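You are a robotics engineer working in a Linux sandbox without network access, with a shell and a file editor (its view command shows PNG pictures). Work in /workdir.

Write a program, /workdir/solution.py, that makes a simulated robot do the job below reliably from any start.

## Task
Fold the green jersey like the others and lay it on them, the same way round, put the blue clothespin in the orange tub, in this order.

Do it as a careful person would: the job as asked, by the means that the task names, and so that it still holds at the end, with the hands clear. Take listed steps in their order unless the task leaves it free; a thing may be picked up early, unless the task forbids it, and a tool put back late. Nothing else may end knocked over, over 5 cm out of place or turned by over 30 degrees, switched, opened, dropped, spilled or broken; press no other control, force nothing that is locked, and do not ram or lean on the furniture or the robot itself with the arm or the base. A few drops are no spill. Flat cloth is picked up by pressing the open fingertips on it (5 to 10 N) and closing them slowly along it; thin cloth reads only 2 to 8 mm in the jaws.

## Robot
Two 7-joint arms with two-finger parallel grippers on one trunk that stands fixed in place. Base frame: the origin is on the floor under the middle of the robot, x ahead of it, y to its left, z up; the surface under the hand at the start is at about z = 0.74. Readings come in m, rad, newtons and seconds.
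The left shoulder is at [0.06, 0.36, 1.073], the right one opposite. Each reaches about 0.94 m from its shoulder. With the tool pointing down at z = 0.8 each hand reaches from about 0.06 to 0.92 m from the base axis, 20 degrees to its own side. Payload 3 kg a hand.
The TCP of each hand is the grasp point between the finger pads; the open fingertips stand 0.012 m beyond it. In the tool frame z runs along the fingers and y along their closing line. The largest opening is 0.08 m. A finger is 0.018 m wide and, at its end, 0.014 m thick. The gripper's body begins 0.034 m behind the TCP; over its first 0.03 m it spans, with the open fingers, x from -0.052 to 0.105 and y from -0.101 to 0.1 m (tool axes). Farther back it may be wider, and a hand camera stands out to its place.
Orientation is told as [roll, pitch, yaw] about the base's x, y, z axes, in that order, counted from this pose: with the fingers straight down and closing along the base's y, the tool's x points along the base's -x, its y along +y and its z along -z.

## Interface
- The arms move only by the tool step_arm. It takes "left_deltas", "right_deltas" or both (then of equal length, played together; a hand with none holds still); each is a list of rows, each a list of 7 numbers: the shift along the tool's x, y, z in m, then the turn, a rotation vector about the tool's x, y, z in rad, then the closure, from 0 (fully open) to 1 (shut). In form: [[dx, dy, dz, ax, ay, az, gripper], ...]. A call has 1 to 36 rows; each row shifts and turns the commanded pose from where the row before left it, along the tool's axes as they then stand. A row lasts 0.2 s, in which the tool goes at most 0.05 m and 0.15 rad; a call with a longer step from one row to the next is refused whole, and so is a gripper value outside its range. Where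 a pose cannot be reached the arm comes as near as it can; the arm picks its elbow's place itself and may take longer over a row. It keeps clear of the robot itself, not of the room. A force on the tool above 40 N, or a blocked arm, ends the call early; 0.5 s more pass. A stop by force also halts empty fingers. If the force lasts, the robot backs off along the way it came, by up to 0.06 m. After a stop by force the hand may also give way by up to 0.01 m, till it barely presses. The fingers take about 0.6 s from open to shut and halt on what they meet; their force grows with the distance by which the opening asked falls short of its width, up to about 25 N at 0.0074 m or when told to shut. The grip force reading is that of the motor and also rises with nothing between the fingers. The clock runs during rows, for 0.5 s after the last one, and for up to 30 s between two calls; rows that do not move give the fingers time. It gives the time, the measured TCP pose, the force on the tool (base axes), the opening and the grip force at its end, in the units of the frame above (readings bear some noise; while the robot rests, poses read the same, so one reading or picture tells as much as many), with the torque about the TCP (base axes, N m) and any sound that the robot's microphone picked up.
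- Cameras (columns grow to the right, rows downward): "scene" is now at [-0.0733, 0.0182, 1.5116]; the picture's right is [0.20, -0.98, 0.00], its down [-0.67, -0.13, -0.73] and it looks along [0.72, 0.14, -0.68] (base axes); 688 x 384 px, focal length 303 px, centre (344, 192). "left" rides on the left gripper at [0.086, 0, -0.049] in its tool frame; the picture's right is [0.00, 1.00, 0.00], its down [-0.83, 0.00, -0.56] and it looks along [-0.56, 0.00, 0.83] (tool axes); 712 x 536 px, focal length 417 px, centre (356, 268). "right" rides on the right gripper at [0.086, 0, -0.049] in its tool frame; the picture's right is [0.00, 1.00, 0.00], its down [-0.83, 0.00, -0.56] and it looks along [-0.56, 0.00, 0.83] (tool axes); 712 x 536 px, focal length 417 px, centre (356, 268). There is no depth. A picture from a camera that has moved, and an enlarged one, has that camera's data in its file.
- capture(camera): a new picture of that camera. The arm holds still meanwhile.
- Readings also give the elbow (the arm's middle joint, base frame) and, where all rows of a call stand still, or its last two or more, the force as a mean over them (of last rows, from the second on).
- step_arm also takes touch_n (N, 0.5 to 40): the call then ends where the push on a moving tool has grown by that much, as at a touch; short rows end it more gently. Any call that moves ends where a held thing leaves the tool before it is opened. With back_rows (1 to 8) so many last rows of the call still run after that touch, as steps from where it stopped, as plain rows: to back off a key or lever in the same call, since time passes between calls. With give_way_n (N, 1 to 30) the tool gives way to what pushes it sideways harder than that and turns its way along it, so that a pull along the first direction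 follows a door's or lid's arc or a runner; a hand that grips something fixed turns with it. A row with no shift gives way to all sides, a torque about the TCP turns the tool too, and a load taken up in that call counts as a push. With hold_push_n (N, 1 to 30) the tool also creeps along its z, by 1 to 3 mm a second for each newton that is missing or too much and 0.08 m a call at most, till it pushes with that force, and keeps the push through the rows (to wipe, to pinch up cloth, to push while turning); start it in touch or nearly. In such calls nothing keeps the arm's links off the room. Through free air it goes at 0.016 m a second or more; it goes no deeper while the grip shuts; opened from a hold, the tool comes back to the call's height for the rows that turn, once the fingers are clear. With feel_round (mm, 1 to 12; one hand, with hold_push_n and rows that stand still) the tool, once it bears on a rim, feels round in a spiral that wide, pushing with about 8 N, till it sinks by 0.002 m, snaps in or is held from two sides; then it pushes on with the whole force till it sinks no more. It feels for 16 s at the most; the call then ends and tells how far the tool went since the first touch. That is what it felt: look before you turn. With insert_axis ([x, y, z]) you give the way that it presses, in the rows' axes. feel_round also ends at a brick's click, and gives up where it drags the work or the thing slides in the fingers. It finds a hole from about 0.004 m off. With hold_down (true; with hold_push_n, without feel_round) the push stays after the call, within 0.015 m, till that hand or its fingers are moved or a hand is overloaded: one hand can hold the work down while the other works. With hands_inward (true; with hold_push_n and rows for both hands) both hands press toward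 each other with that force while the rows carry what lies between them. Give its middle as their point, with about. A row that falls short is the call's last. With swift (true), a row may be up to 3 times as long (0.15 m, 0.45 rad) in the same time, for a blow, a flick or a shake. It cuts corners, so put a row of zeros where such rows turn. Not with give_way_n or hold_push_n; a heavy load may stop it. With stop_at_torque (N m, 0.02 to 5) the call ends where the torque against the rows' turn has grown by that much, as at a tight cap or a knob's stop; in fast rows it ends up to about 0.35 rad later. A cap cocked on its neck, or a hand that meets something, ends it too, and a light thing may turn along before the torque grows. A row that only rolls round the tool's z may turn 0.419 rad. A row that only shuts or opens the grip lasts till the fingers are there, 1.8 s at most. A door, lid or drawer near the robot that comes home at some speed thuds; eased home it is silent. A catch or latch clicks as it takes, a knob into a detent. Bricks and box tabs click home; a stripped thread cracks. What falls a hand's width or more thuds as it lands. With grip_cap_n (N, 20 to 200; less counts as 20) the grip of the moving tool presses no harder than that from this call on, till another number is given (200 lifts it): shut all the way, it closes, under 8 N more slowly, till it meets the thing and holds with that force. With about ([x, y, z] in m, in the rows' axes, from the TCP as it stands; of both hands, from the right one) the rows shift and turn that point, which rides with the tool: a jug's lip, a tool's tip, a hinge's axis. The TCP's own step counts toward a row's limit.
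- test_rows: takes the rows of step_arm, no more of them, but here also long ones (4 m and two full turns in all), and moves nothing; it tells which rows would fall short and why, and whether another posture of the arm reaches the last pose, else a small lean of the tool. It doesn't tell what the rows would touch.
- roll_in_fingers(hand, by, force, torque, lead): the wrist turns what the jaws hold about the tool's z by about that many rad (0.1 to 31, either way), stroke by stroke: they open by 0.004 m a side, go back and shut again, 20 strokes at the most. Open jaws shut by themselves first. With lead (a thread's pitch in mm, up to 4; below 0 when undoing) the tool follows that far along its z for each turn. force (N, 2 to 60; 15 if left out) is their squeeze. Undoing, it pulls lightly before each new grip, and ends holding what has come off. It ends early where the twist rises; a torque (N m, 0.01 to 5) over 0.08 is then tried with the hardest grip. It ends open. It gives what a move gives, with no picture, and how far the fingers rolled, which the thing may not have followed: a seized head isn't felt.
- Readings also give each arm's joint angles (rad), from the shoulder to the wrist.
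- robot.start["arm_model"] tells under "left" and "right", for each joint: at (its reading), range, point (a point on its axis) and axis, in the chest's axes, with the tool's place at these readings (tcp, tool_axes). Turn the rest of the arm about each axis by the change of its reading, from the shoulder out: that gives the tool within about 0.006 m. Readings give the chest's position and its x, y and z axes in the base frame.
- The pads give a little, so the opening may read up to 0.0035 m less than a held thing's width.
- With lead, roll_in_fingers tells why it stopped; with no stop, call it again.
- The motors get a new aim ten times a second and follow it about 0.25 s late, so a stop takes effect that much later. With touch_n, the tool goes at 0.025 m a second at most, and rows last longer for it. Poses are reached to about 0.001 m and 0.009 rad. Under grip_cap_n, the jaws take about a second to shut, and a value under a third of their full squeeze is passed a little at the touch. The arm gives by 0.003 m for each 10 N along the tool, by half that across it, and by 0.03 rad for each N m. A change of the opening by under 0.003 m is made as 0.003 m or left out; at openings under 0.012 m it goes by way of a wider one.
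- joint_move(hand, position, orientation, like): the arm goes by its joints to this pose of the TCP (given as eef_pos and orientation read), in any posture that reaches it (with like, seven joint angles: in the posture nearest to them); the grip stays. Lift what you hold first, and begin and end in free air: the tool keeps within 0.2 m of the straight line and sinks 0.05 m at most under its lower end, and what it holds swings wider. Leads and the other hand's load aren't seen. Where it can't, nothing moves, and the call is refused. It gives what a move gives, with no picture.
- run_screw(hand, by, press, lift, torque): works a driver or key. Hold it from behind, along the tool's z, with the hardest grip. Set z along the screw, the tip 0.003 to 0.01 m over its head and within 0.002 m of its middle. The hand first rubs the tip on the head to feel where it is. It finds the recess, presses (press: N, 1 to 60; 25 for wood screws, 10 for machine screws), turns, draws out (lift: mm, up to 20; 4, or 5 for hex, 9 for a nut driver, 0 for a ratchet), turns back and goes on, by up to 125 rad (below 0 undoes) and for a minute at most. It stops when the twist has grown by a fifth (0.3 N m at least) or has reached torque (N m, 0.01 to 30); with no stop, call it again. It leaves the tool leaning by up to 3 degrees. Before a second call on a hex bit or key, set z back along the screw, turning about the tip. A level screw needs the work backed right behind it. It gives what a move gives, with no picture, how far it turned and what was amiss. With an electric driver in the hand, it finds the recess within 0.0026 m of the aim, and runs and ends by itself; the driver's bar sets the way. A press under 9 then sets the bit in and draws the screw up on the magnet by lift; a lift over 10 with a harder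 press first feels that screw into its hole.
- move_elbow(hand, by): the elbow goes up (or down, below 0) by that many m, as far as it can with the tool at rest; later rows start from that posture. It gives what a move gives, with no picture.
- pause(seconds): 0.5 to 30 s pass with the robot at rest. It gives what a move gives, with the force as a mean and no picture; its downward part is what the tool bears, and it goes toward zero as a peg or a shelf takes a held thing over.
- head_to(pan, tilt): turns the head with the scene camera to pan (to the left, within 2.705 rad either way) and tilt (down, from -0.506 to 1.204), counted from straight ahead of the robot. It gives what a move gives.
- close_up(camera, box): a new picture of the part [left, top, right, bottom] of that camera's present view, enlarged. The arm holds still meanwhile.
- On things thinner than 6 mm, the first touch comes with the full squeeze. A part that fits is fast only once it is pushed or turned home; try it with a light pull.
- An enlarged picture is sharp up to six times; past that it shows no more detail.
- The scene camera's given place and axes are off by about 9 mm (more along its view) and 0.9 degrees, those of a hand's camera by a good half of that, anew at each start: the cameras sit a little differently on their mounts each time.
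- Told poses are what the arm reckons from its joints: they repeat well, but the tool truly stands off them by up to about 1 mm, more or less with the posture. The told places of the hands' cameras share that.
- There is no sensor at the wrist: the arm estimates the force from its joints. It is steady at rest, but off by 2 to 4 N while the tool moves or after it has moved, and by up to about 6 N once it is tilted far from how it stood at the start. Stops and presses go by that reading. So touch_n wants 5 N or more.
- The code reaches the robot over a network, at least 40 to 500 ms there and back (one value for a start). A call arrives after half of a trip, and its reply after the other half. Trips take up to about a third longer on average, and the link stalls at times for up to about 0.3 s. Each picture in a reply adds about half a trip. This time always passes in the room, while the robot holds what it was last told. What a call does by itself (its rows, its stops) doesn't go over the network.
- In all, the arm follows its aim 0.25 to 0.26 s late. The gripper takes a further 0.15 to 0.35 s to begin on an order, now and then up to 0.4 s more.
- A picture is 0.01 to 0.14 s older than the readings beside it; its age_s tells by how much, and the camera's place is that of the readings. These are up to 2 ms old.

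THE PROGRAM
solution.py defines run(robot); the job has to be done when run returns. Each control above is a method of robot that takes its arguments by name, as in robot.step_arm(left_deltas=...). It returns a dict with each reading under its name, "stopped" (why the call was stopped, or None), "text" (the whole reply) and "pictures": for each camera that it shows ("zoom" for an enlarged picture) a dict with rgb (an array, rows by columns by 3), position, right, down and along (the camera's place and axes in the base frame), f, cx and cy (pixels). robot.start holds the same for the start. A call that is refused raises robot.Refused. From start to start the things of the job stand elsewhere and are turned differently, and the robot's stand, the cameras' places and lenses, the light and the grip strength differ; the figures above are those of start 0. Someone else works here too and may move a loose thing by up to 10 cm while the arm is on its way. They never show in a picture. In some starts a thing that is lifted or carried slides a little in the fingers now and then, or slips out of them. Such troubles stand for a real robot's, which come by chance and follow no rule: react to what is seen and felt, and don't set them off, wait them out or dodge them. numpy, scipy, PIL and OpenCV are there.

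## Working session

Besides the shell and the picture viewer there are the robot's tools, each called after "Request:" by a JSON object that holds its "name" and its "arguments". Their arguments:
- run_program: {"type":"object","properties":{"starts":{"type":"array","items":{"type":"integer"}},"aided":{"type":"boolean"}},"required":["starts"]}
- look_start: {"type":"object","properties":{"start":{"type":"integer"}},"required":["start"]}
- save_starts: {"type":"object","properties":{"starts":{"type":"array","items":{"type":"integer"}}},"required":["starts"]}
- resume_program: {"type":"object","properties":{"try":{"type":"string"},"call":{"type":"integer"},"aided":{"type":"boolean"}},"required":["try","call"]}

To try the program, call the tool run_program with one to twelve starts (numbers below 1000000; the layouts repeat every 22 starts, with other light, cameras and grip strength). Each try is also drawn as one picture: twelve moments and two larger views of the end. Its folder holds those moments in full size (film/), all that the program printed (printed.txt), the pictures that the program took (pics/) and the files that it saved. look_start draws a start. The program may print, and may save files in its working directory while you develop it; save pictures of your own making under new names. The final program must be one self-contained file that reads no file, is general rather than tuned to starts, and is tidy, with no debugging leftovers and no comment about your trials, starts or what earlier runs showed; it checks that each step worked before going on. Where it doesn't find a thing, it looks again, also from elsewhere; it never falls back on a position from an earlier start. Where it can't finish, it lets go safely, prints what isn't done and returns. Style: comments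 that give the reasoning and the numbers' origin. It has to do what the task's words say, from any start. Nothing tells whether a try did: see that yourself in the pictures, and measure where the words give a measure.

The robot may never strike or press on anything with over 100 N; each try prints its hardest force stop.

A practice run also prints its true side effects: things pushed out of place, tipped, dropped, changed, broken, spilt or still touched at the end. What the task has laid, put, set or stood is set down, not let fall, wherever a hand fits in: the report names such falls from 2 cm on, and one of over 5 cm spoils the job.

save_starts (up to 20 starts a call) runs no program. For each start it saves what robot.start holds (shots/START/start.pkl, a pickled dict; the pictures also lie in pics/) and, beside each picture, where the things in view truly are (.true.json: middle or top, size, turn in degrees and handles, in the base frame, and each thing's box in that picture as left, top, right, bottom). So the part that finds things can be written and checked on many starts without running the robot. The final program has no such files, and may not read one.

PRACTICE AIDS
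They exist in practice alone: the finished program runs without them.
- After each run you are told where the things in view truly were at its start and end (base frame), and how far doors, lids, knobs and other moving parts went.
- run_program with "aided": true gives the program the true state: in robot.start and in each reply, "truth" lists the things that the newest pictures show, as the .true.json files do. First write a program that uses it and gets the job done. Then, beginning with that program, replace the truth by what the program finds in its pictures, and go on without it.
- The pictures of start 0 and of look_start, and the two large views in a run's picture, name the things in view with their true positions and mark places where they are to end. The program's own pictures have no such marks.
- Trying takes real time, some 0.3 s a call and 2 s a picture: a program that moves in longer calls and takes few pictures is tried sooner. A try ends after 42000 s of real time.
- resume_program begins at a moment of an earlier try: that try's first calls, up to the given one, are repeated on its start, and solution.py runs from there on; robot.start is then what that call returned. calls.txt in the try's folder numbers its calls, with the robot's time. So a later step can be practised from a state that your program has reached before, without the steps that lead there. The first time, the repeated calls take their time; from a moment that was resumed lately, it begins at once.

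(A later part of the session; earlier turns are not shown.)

View /workdir/view/a.png

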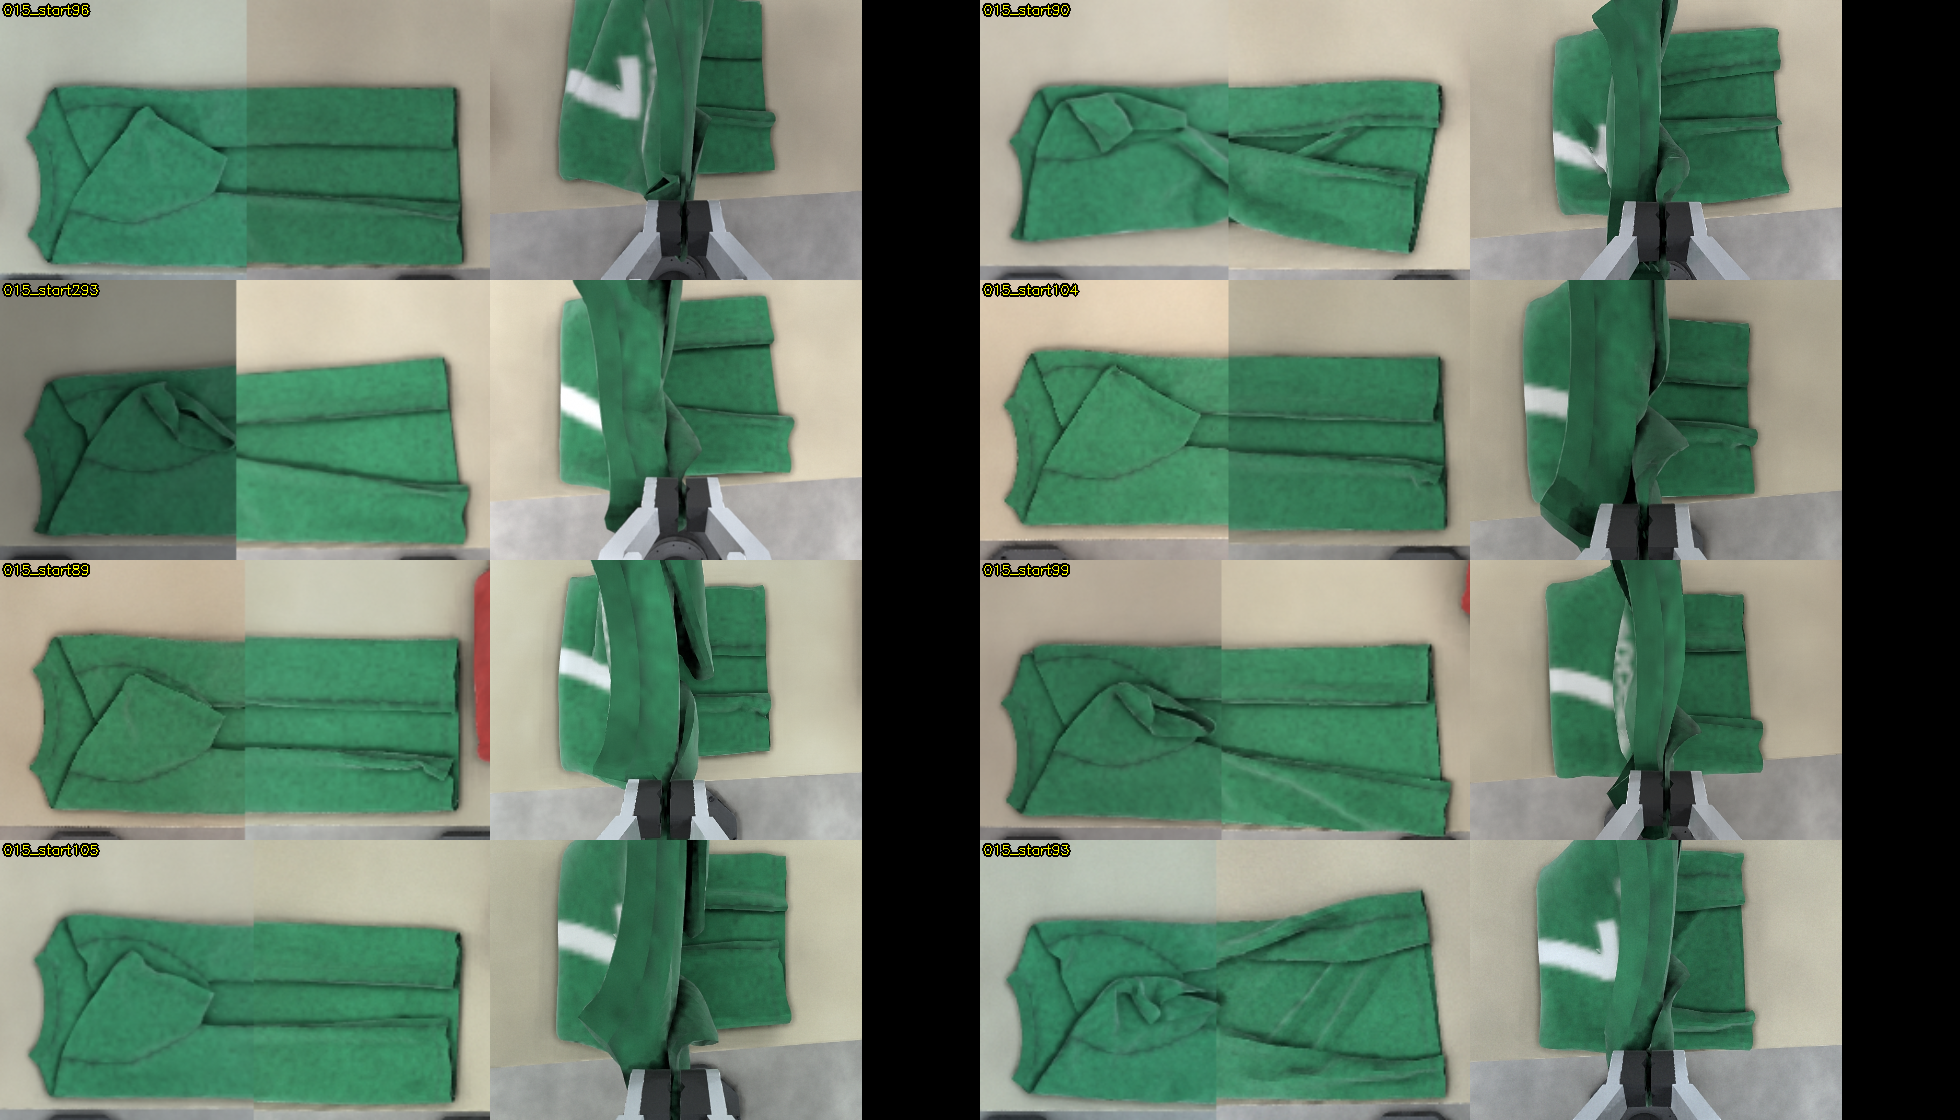

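```bash
cd /workdir; wc -l src/*.py; cat src/a_base.py
```

```text
  525 src/a_base.py
  687 src/b_job.py
   65 src/c_dev.py
   11 src/d_air.py
  117 src/e_var.py
   21 src/p_arms.py
    7 src/x.py
 1433 total
"""Fold the green jersey, lay it on the pile, then put the blue clothespin in the orange tub.

The jersey is hung up by a tip, spread by two corners and laid flat across the table, collar to
the left. Both sides are folded onto its back and the collar is folded down to the hem. Only the
right hand reaches the pile, and a bundle that hangs from one hand falls into pleats, so the
bundle is slid up onto the pile. Every step is planned from a new picture and checked by the
next one. Lengths are in m and angles in degrees, in the base frame.
"""
from collections import namedtuple
from contextlib import suppress
from itertools import zip_longest

import cv2
import numpy as np
from scipy.optimize import least_squares
from scipy.spatial import cKDTree
from scipy.spatial.transform import Rotation

HANDS = ('left', 'right')
SIDE = {'left': 1, 'right': -1}

# From the robot's description.
TABLE = 0.74
SHOULDER = {hand: np.array([0.06, 0.36 * SIDE[hand], 1.073]) for hand in HANDS}
DOWN = np.diag([-1.0, 1.0, -1.0])       # the tool's axes at orientation zero
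OPEN = 0.08
ROW_SHIFT, ROW_TURN, MOST_ROWS = 0.048, 0.145, 36

# Measured on the things themselves.
PILE_TOP = TABLE + 0.041
HEAP_TOP = TABLE + 0.08
TUB_SIZE, TUB_TOP, TUB_WALL = (0.125, 0.100), TABLE + 0.04, 0.007
PIN_SIZE, PIN_TOP = (0.076, 0.018), TABLE + 0.016
# One half of the flat jersey's outline, as (across, from the hem up).
HEM_CORNER, ARMPIT = (0.172, 0.0), (0.178, 0.27)
CUFF_LOW, CUFF_TOP = (0.222, 0.262), (0.277, 0.343)
SEAM, COLLAR, NECK = (0.16, 0.433), (0.06, 0.478), (0.0, 0.46)
SHOULDER_HOLD = (0.172, 0.424)          # where the line of the side seam meets the shoulder


class Setback(Exception):
    """A step did not give what it should."""


def require(condition, complaint):
    if not condition:
        raise Setback(complaint)


# ---------------------------------------------------------------------------- plane geometry

def heading(degrees):
    return np.array([np.cos(np.radians(degrees)), np.sin(np.radians(degrees))])


def angle(vector):
    return np.degrees(np.arctan2(vector[1], vector[0]))


def wrap(degrees, middle=0.0, period=360.0):
    return (degrees - middle + period / 2) % period - period / 2 + middle


def distance(a, b):
    return np.linalg.norm(np.subtract(a, b), axis=-1)


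def polyline(corners, spacing=0.004):
    corners = np.asarray(corners, float)
    return np.concatenate([np.linspace(a, b, int(distance(a, b) / spacing) + 2)
                           for a, b in zip(corners, corners[1:])])


def mirrored(point):
    return -point[0], point[1]


class Frame:
    """Axes on the table: v runs along the heading yaw, u to the right of it."""

    def __init__(self, origin, yaw, size=None):
        self.origin, self.yaw, self.size = np.array(origin, float), float(yaw), size
        self.axes = np.array([heading(yaw - 90), heading(yaw)])

    def world(self, uv):
        return self.origin + np.asarray(uv, float) @ self.axes

    def local(self, xy):
        return (np.asarray(xy, float) - self.origin) @ self.axes.T

    def corners(self):
        return self.world(np.array([[-1, -1], [1, -1], [1, 1], [-1, 1]]) * self.size / 2)

    def clearance(self, xy):
        """How far points lie outside the rectangle of this size about the origin."""
        return np.linalg.norm(np.maximum(abs(self.local(xy)) - self.size / 2, 0), axis=-1)


def rectangle(points):
    """The smallest rectangle round the points, with v along its longer sides."""
    middle, (a, b), yaw = cv2.minAreaRect(np.float32(points) * 1000)
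    return Frame(np.array(middle) / 1000, yaw if a > b else yaw + 90, np.sort([a, b]) / 1000)


# ---------------------------------------------------------------------------- the arms

def posture(yaw, tilt=0.0, toward=None):
    """The tool turned by yaw about the vertical, then leaning by tilt toward a heading.

    The jaws close square to the heading yaw. The camera rides behind the fingers and looks
    forward along that heading.
    """
    return np.r_[yaw, tilt * heading(yaw if toward is None else toward)]


def lean(pose):
    return Rotation.from_rotvec(np.radians([pose[2], -pose[1], 0.0]))


def tool_axes(pose):
    return (lean(pose) * Rotation.from_euler('z', pose[0], degrees=True)).as_matrix() @ DOWN


def bearing(hand, at):
    return angle(np.subtract(at[:2], SHOULDER[hand][:2]))


def middle_yaw(hand, at):
    """By the arm model the last joint turns the hand 164 degrees either way from this yaw."""
    return bearing(hand, at) - 45 * SIDE[hand]


def within_turn(hand, at, yaw):
    """The nearest yaw that keeps a little clear of the ends of the last joint."""
    return np.clip(yaw, middle_yaw(hand, at) - 159, middle_yaw(hand, at) + 159)


def in_reach(hand, at, pose):
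    """By the arm model the wrist sits 0.207 m up the tool and 0.088 m off its axis, and the
    elbow is nearly straight when the wrist is 0.70 m from the shoulder."""
    z = tool_axes(pose)[:, 2]
    back = SHOULDER[hand] - (np.asarray(at) - 0.207 * z)
    return np.hypot(back @ z, np.linalg.norm(back - (back @ z) * z) - 0.088) < 0.70


def reaching(hand, at, yaw, tilt=0.0):
    """The posture with the least lean away from the shoulder that reaches this point."""
    poses = [posture(yaw, t, bearing(hand, at)) for t in np.arange(tilt, 70, 2.0)]
    return next((pose for pose in poses if in_reach(hand, at, pose)), poses[-1])


def gripping(hand, at, yaw, slack=0.0, upright=15):
    """A posture to grip at this point with the jaws level and closing square to yaw, give or
    take slack; None where the arm is too short.

    Level jaws may lean only along their heading. Past upright degrees the camera would come down
    on the work, so the hand is then turned round.
    """
    outward = bearing(hand, at)
    yaw = wrap(yaw, outward, 180)
    for give in np.linspace(0, slack, 4):
        toward = yaw + np.clip(outward - yaw, -give, give)
        for tilt in range(0, 37 if give == slack else upright + 1, 3):
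            pose = posture(toward, tilt)
            if all(in_reach(hand, np.add(at, [0, 0, up]), pose) for up in (0, 0.05)):
                if tilt <= upright:
                    return pose
                round_about = toward - 180 * SIDE[hand]
                if within_turn(hand, at, round_about) == round_about:
                    return posture(round_about, tilt, toward)
    return None


def tip_depth(pose):
    """How far the lowest edge of the fingertips (0.018 m wide) lies under the TCP."""
    tilt = np.radians(np.hypot(*pose[1:]))
    return 0.012 * np.cos(tilt) + 0.009 * np.sin(tilt)


def body_depth(pose):
    """How far the lowest corner of the gripper's body lies under the TCP."""
    corners = np.array([[-0.052, -0.1, -0.034], [-0.052, 0.1, -0.034], [0.03, -0.1, -0.034],
                        [0.03, 0.1, -0.034], [0.105, -0.03, -0.034], [0.105, 0.03, -0.034]])
    return -(corners @ tool_axes(pose)[2]).min()


# A waypoint: place, posture, opening (None keeps each as it is) and the least number of rows.
To = namedtuple('To', 'at pose gap rows', defaults=(None, None, None, 1))


class Arms:
    def __init__(self, robot):
        self.robot = robot
        self.readings = robot.start
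        self.asked = {hand: self.gap(hand) for hand in HANDS}
        self.aim = {}       # rows count from the commanded place, which a pressing hand is not at

    def at(self, hand):
        return np.array(self.readings[hand + '_eef_pos'])

    def gap(self, hand):
        return self.readings[hand + '_finger_gap']

    def holds(self, hand):
        """Empty jaws shut to zero; a single layer of cloth keeps them 0.0015 m apart."""
        return self.asked[hand] == 0 and self.gap(hand) > 0.0008

    def pose(self, hand):
        """The present posture, with yaw counted within the range of the last joint."""
        turn = Rotation.from_euler('xyz', self.readings[hand + '_orientation'])
        z = turn.apply([0, 0, -1])
        pose = posture(0, np.degrees(np.arccos(np.clip(-z[2], -1, 1))), angle(z))
        yaw = angle((lean(pose).inv() * turn).apply([1, 0, 0]))
        pose[0] = wrap(yaw, middle_yaw(hand, self.at(hand)))
        return pose

    def rows(self, ways):
        """Rows that lead the hands, in step, through their waypoints."""
        now = {hand: np.r_[self.aim.get(hand, self.at(hand)), self.pose(hand), self.asked[hand]]
               for hand in ways}
        rows = {hand: [] for hand in ways}
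        for legs in zip_longest(*ways.values(), fillvalue=To()):
            goals, count = {}, max(leg.rows for leg in legs)
            for hand, leg in zip(ways, legs):
                goal = goals[hand] = now[hand].copy()
                for part, value in ((slice(0, 3), leg.at), (slice(3, 6), leg.pose), (6, leg.gap)):
                    if value is not None:
                        goal[part] = value
                way = Rotation.from_matrix([tool_axes(p) for p in
                                            np.linspace(now[hand][3:6], goal[3:6], 9)])
                turn = 8 * (way[:-1].inv() * way[1:]).magnitude().max()
                shift = distance(goal[:3], now[hand][:3])
                count = max(count, int(np.ceil(max(shift / ROW_SHIFT, turn / ROW_TURN))))
            for hand in ways:
                steps = np.linspace(now[hand], goals[hand], count + 1)
                for a, b in zip(steps, steps[1:]):
                    axes = tool_axes(a[3:6])
                    turn = Rotation.from_matrix(axes.T @ tool_axes(b[3:6])).as_rotvec()
                    closure = np.clip(1 - b[6] / OPEN, 0, 1)
                    rows[hand].append(np.r_[axes.T @ (b[:3] - a[:3]), turn, closure].tolist())
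            now = goals
        return rows, now

    def move(self, ways, **options):
        """Moves the hands, and checks that they arrived and still hold what they held."""
        rows, goals = self.rows(ways)
        carrying = [hand for hand in ways if self.holds(hand)
                    and all(row[6] == 1 for row in rows[hand])]
        for first in range(0, len(next(iter(rows.values()))), MOST_ROWS):
            part = {hand + '_deltas': rows[hand][first:first + MOST_ROWS] for hand in ways}
            self.readings = self.robot.step_arm(**part, **options)
            stopped, short = self.readings['stopped'], 'out of reach' in self.readings['text']
            if stopped or short:
                break
        if stopped and not carrying and 'left the tool' in stopped:
            stopped, short = None, True     # cloth sprang out of the closing jaws
        for hand, goal in goals.items():
            self.aim.pop(hand, None)
            if not (stopped or short):
                self.asked[hand] = goal[6]
                if 0.002 < self.at(hand)[2] - goal[2] and distance(self.at(hand), goal[:3]) < 0.01:
                    self.aim[hand] = goal[:3]
            elif hand not in carrying:
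                self.asked[hand] = self.gap(hand) if self.gap(hand) > 0.02 else goal[6]
        require(not stopped or 'touch_n' in options, f'a move was stopped: {stopped}')
        for hand, goal in goals.items():
            require(hand not in carrying or self.holds(hand), f'the {hand} hand lost what it held')
            require(stopped or distance(self.at(hand), goal[:3]) < 0.03,
                    f'the {hand} hand fell short of its aim')
        return stopped

    def pinch(self, spots, middle, opening=0.04, least=0.0026, thick=0.0, above=0.06):
        """Pinches up cloth at spots {hand: (xy, posture)}; gives the places of the holds.

        Fingertips aimed 0.0015 m into the table press with 8 to 10 N through the arm's give.
        Front and back of the jersey together read 0.003 m or more; a hand that reads less has
        only the upper layer and tries again, wider, harder and nearer to the cloth's middle.
        """
        holds = {}
        for again in range(4):
            ways = {}
            for hand, (xy, pose) in spots.items():
                xy = holds[hand] = xy + 0.005 * again * heading(angle(middle - xy))
                z = TABLE + thick - 0.0015 - 0.0008 * again + tip_depth(pose)
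                ways[hand] = [To([*xy, z + above], pose, opening + 0.008 * again),
                              To([*xy, z + 0.012], rows=2), To([*xy, z], rows=2), To(gap=0, rows=3)]
            self.move(ways)
            spots = {hand: spot for hand, spot in spots.items()
                     if not (self.holds(hand) and least <= self.gap(hand) < 0.013)}
            if not spots:
                return holds
            self.release(spots, above=above)
        raise Setback('the cloth could not be pinched up')

    def release(self, hands, opening=0.03, onward=(0, 0), above=0.06):
        """Opens and lifts the hands. Going onward first, the rear finger wipes flat the tab of
        cloth that stood between the jaws."""
        self.move({hand: [To(gap=opening)]
                   + [To(self.at(hand) + [*onward, 0.002], rows=2)] * any(onward)
                   + [To(self.at(hand) + [*onward, above], rows=2)] for hand in hands})

    def wipe(self, hand, start, end, z, pose=None, opening=None):
        """Draws the fingertips along just over the cloth, which flips a folded-back end out."""
        self.move({hand: [To([*start, z + 0.05], pose, opening), To([*start, z], rows=2),
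                          To([*end, z], rows=5), To([*end, z + 0.05], rows=2)]})

    def picture(self, camera, box=None):
        if box is None:
            return dict(self.robot.capture(camera=camera)['pictures'][camera])
        return dict(self.robot.close_up(camera=camera, box=box)['pictures']['zoom'])

    def look(self, hand, xy, yaw, height=0.31):
        """A picture of a place on the table. The camera sees from straight under itself forward,
        so the hand stops a little short of the place; it faces one that it cannot get over."""
        at = [*(xy - 0.3 * height * heading(yaw)), TABLE + height]
        if not in_reach(hand, at, posture(yaw, 8, bearing(hand, at))):
            yaw = bearing(hand, xy)
            at[:2] = xy - 0.3 * height * heading(yaw)
        self.move({hand: [To(at, reaching(hand, at, yaw), OPEN)]})
        return self.picture(hand)

    def rest(self, hands=HANDS):
        """High and to the side, where the scene camera sees the table under the hands."""
        self.move({hand: [To([*self.at(hand)[:2], max(self.at(hand)[2], 0.92)]),
                          To([0.55, 0.40 * SIDE[hand], 1.17], posture(0), OPEN)] for hand in hands})


# ---------------------------------------------------------------------------- seeing

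# Hue from, hue to, and least saturation (of 255). The bare table stays under 65.
COLOURS = {'green': (115, 180, 75), 'red': (335, 370, 80), 'orange': (8, 30, 125),
           'yellow': (32, 62, 125), 'blue': (200, 240, 95)}
# Pictures are redrawn as maps of the table: rows run toward the robot, columns to its right.
CELL, MAP_CORNER, MAP_SHAPE = 0.002, np.array([1.10, 0.80]), (370, 1000)


def coloured(picture, colour):
    low, high, saturation = COLOURS[colour]
    hsv = cv2.cvtColor(cv2.GaussianBlur(np.ascontiguousarray(picture['rgb']), (3, 3), 0),
                       cv2.COLOR_RGB2HSV_FULL)
    return (((hsv[..., 0] * (360 / 256) - low) % 360 < high - low)
            & (hsv[..., 1] > saturation) & (hsv[..., 2] > 20))


def intrinsics(picture):
    """The matrix from directions in the base frame to homogeneous pixels."""
    f = picture['f']
    return (np.array([[f, 0, picture['cx']], [0, f, picture['cy']], [0, 0, 1]])
            @ np.array([picture['right'], picture['down'], picture['along']]))


def pixel(picture, point):
    u, v, w = intrinsics(picture) @ (np.asarray(point) - picture['position'])
    return np.array([u / w, v / w])


def sight(picture, pixels, axis, level):
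    """Where the pixels' lines of sight meet the plane on which one coordinate has this level."""
    rays = np.c_[pixels, np.ones(len(pixels))] @ np.linalg.inv(intrinsics(picture)).T
    eye = np.asarray(picture['position'])
    return eye + rays * (level - eye[axis]) / rays[:, axis:axis + 1]


def redraw(picture, image, z):
    """An image from this camera as a map of the level plane at height z."""
    corner = np.r_[MAP_CORNER, z] - picture['position']
    matrix = intrinsics(picture) @ np.c_[[0, -CELL, 0], [-CELL, 0, 0], corner]
    drawn = cv2.warpPerspective(image, matrix, MAP_SHAPE[::-1],
                                flags=cv2.INTER_LINEAR | cv2.WARP_INVERSE_MAP)
    rows, columns = np.ogrid[:MAP_SHAPE[0], :MAP_SHAPE[1]]
    drawn[matrix[2, 0] * columns + matrix[2, 1] * rows + matrix[2, 2] < 0.01] = 0
    return drawn


def footprint(picture, colour, *heights):
    """A map of where a thing of this colour stands. Seen aslant, a thick thing hides the table
    behind it; what it covers at all of its heights is its true footprint."""
    mask = np.uint8(coloured(picture, colour)) * 255
    return np.all([redraw(picture, mask, z) > 127 for z in heights], axis=0)


def places(mask):
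    return MAP_CORNER - CELL * np.argwhere(mask)


def cells(xy):
    return np.clip(np.int32(np.round((MAP_CORNER - xy) / CELL)), 0, np.subtract(MAP_SHAPE, 1))


def outlines(mask):
    """The outer outlines of a map's patches, the largest first."""
    mask = cv2.morphologyEx(np.uint8(mask), cv2.MORPH_CLOSE, np.ones((3, 3)))
    mask = cv2.morphologyEx(mask, cv2.MORPH_OPEN, np.ones((3, 3)))
    found = cv2.findContours(mask, cv2.RETR_EXTERNAL, cv2.CHAIN_APPROX_NONE)[0]
    return [MAP_CORNER - CELL * contour[:, 0, ::-1]
            for contour in sorted(found, key=cv2.contourArea, reverse=True)]


def area(outline):
    return cv2.contourArea(np.float32(outline))


def enclosed(outline):
    """The map of all that lies within an outline."""
    corners = np.ascontiguousarray(cells(outline)[:, ::-1], np.int32)
    return cv2.fillPoly(np.zeros(MAP_SHAPE, np.uint8), [corners], 1) > 0


def lettering(mask, outline):
    """The places of the white print: the holes in a jersey's patch of colour."""
    holes = np.uint8(enclosed(outline) & ~mask)
    return places(cv2.morphologyEx(holes, cv2.MORPH_OPEN, np.ones((3, 3))))


def collar_way(mask, folded):
    """Of a folded jersey's four headings, the one toward its collar: the white number lies in
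    the middle of the opposite half. None where no number shows."""
    patch = np.mgrid[-0.03:0.03:0.003, -0.095:-0.03:0.003].reshape(2, -1).T
    white = {}
    for yaw in folded.yaw + np.arange(0, 360, 90):
        rows, columns = cells(Frame(folded.origin, yaw).world(patch)).T
        white[wrap(yaw)] = 1 - mask[rows, columns].mean()
    second, most = sorted(white, key=white.get)[-2:]
    return most if white[most] > 0.1 and white[most] > 1.5 * white[second] else None


def hull(outline):
    corners = cv2.convexHull(np.float32(outline))[:, 0]
    return polyline([*corners, corners[0]], CELL)


def find_pile(picture):
    """The top jersey of the pile, with v toward its collar."""
    mask = footprint(picture, 'red', PILE_TOP - 0.005, PILE_TOP - 0.012)
    for outline in map(hull, outlines(mask)[:1]):
        pile = rectangle(outline)
        if pile.size[0] > 0.18 and pile.size[1] < 0.29 and area(outline) > 0.8 * pile.size.prod():
            yaw = collar_way(mask, pile)
            if yaw is not None:
                return squared(outline, yaw)
    return None


def find_thing(picture, colour, size, top, near, within, avoid=None):
    """The patch of this colour and about this size (length, width) that is nearest to a place.
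    Gaps as wide as that between a pin's two thin legs are filled."""
    disc = cv2.getStructuringElement(cv2.MORPH_ELLIPSE, (11, 11))
    upper, lower = (cv2.morphologyEx(np.uint8(footprint(picture, colour, z)), cv2.MORPH_CLOSE, disc)
                    for z in (top, (TABLE + top) / 2))
    found = [thing for thing in map(rectangle, outlines(upper & lower)[:12])
             if abs(thing.size[1] - size[0]) < 0.028 and abs(thing.size[0] - size[1]) < 0.022
             and distance(thing.origin, near) < within
             and (avoid is None or avoid.clearance(thing.origin) > 0.05)]
    return min(found, key=lambda thing: distance(thing.origin, near), default=None)


def table_edge(picture, start, axis, way):
    """The first sharp change of colour on the way from start along x or y, as the median over a
    band 0.5 m broad. The coloured things on the table and their shadows do not count."""
    rgb = np.ascontiguousarray(picture['rgb'])
    things = np.any([footprint(picture, colour, TABLE) for colour in ('green', 'red')], axis=0)
    bare = cv2.dilate(np.uint8(things), np.ones((17, 17))) == 0
    seen = redraw(picture, np.full_like(rgb[..., 0], 255), TABLE) == 255
    cell, half = cells(start), int(0.25 / CELL)
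    band = np.s_[cell[axis]::-way, max(cell[1 - axis] - half, 0):cell[1 - axis] + half]
    image, bare, seen = (np.moveaxis(layer, axis, 0)[band] for layer in
                         (np.log(redraw(picture, rgb, TABLE) + 10.0), bare, seen))
    change = np.ma.array(np.linalg.norm(image[6:] - image[:-6], axis=2) * bare[3:-3],
                         mask=~(seen[6:] & seen[:-6]))
    steps = np.ma.median(change, axis=1).filled(0) * (change.count(axis=1) > half)
    sharp = np.flatnonzero(steps > max(0.12, 3 * np.median(steps)))
    if not len(sharp):
        return None
    peak = steps[sharp[0]:sharp[0] + 8] ** 2
    return start[axis] + way * CELL * (3 + sharp[0] + peak @ np.arange(len(peak)) / peak.sum())


def match(shape, outline, guesses, front):
    """Lays a shape on an outline. Gives its frame and the share of it that lies within 0.01 m of
    the outline; what would hang over the table's front edge does not count."""
    tree = cKDTree(outline)

    def misses(x):
        points = Frame(x[:2], x[2] * 300).world(shape)      # a degree is worth 0.003 m
        return np.where(points[:, 0] > front + 0.008, tree.query(points)[0], 0.006)

    fits = []
    for guess in guesses:
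        x = np.r_[guess.origin, guess.yaw / 300]
        for scale in (0.02, 0.005):
            x = least_squares(misses, x, loss='cauchy', f_scale=scale, diff_step=1e-3,
                              max_nfev=25).x
        frame = Frame(x[:2], x[2] * 300)
        seen = frame.world(shape)[:, 0] > front + 0.008
        fits.append((frame, np.sum(misses(x)[seen] < 0.01) / max(seen.sum(), 0.6 * len(shape))))
    return max(fits, key=lambda fit: fit[1])


def crossings(uv, axis, level):
    """The least and greatest other coordinate where an outline crosses a line."""
    off = abs(uv[:, axis] - level)
    along = uv[off < off.min() + 0.003, 1 - axis]
    return along.min(), along.max()


def edge_line(uv, side, low, high):
    """Slope and offset of u over v along one long side of an outline."""
    v = np.linspace(low, high, 25)
    u = np.array([crossings(uv, 1, level)[side > 0] for level in v])
    slope = np.median((u[12:] - u[:13]) / (v[12:] - v[:13]))
    return slope, np.median(u - slope * v)


def squared(outline, yaw):
    """The rectangle that an outline's four sides keep to, with v near this heading."""
    rough = rectangle(outline)
    frame = Frame(rough.origin, wrap(rough.yaw, yaw, 90))
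    slopes = [edge_line(frame.local(outline), side, -0.09, 0.08)[0] for side in (-1, 1)]
    frame = Frame(rough.origin, frame.yaw - np.degrees(np.mean(slopes)))
    uv = frame.local(outline)
    left, right = np.median([crossings(uv, 1, v) for v in np.linspace(-0.09, 0.08, 18)], axis=0)
    ends = np.array([crossings(uv, 0, u) for u in np.linspace(-0.08, 0.08, 17)])
    low, high = np.median(ends[:, 0]), np.percentile(ends[:, 1], 80)
    return Frame(frame.world(((left + right) / 2, (low + high) / 2)), frame.yaw,
                 np.array([right - left, high - low]))
```

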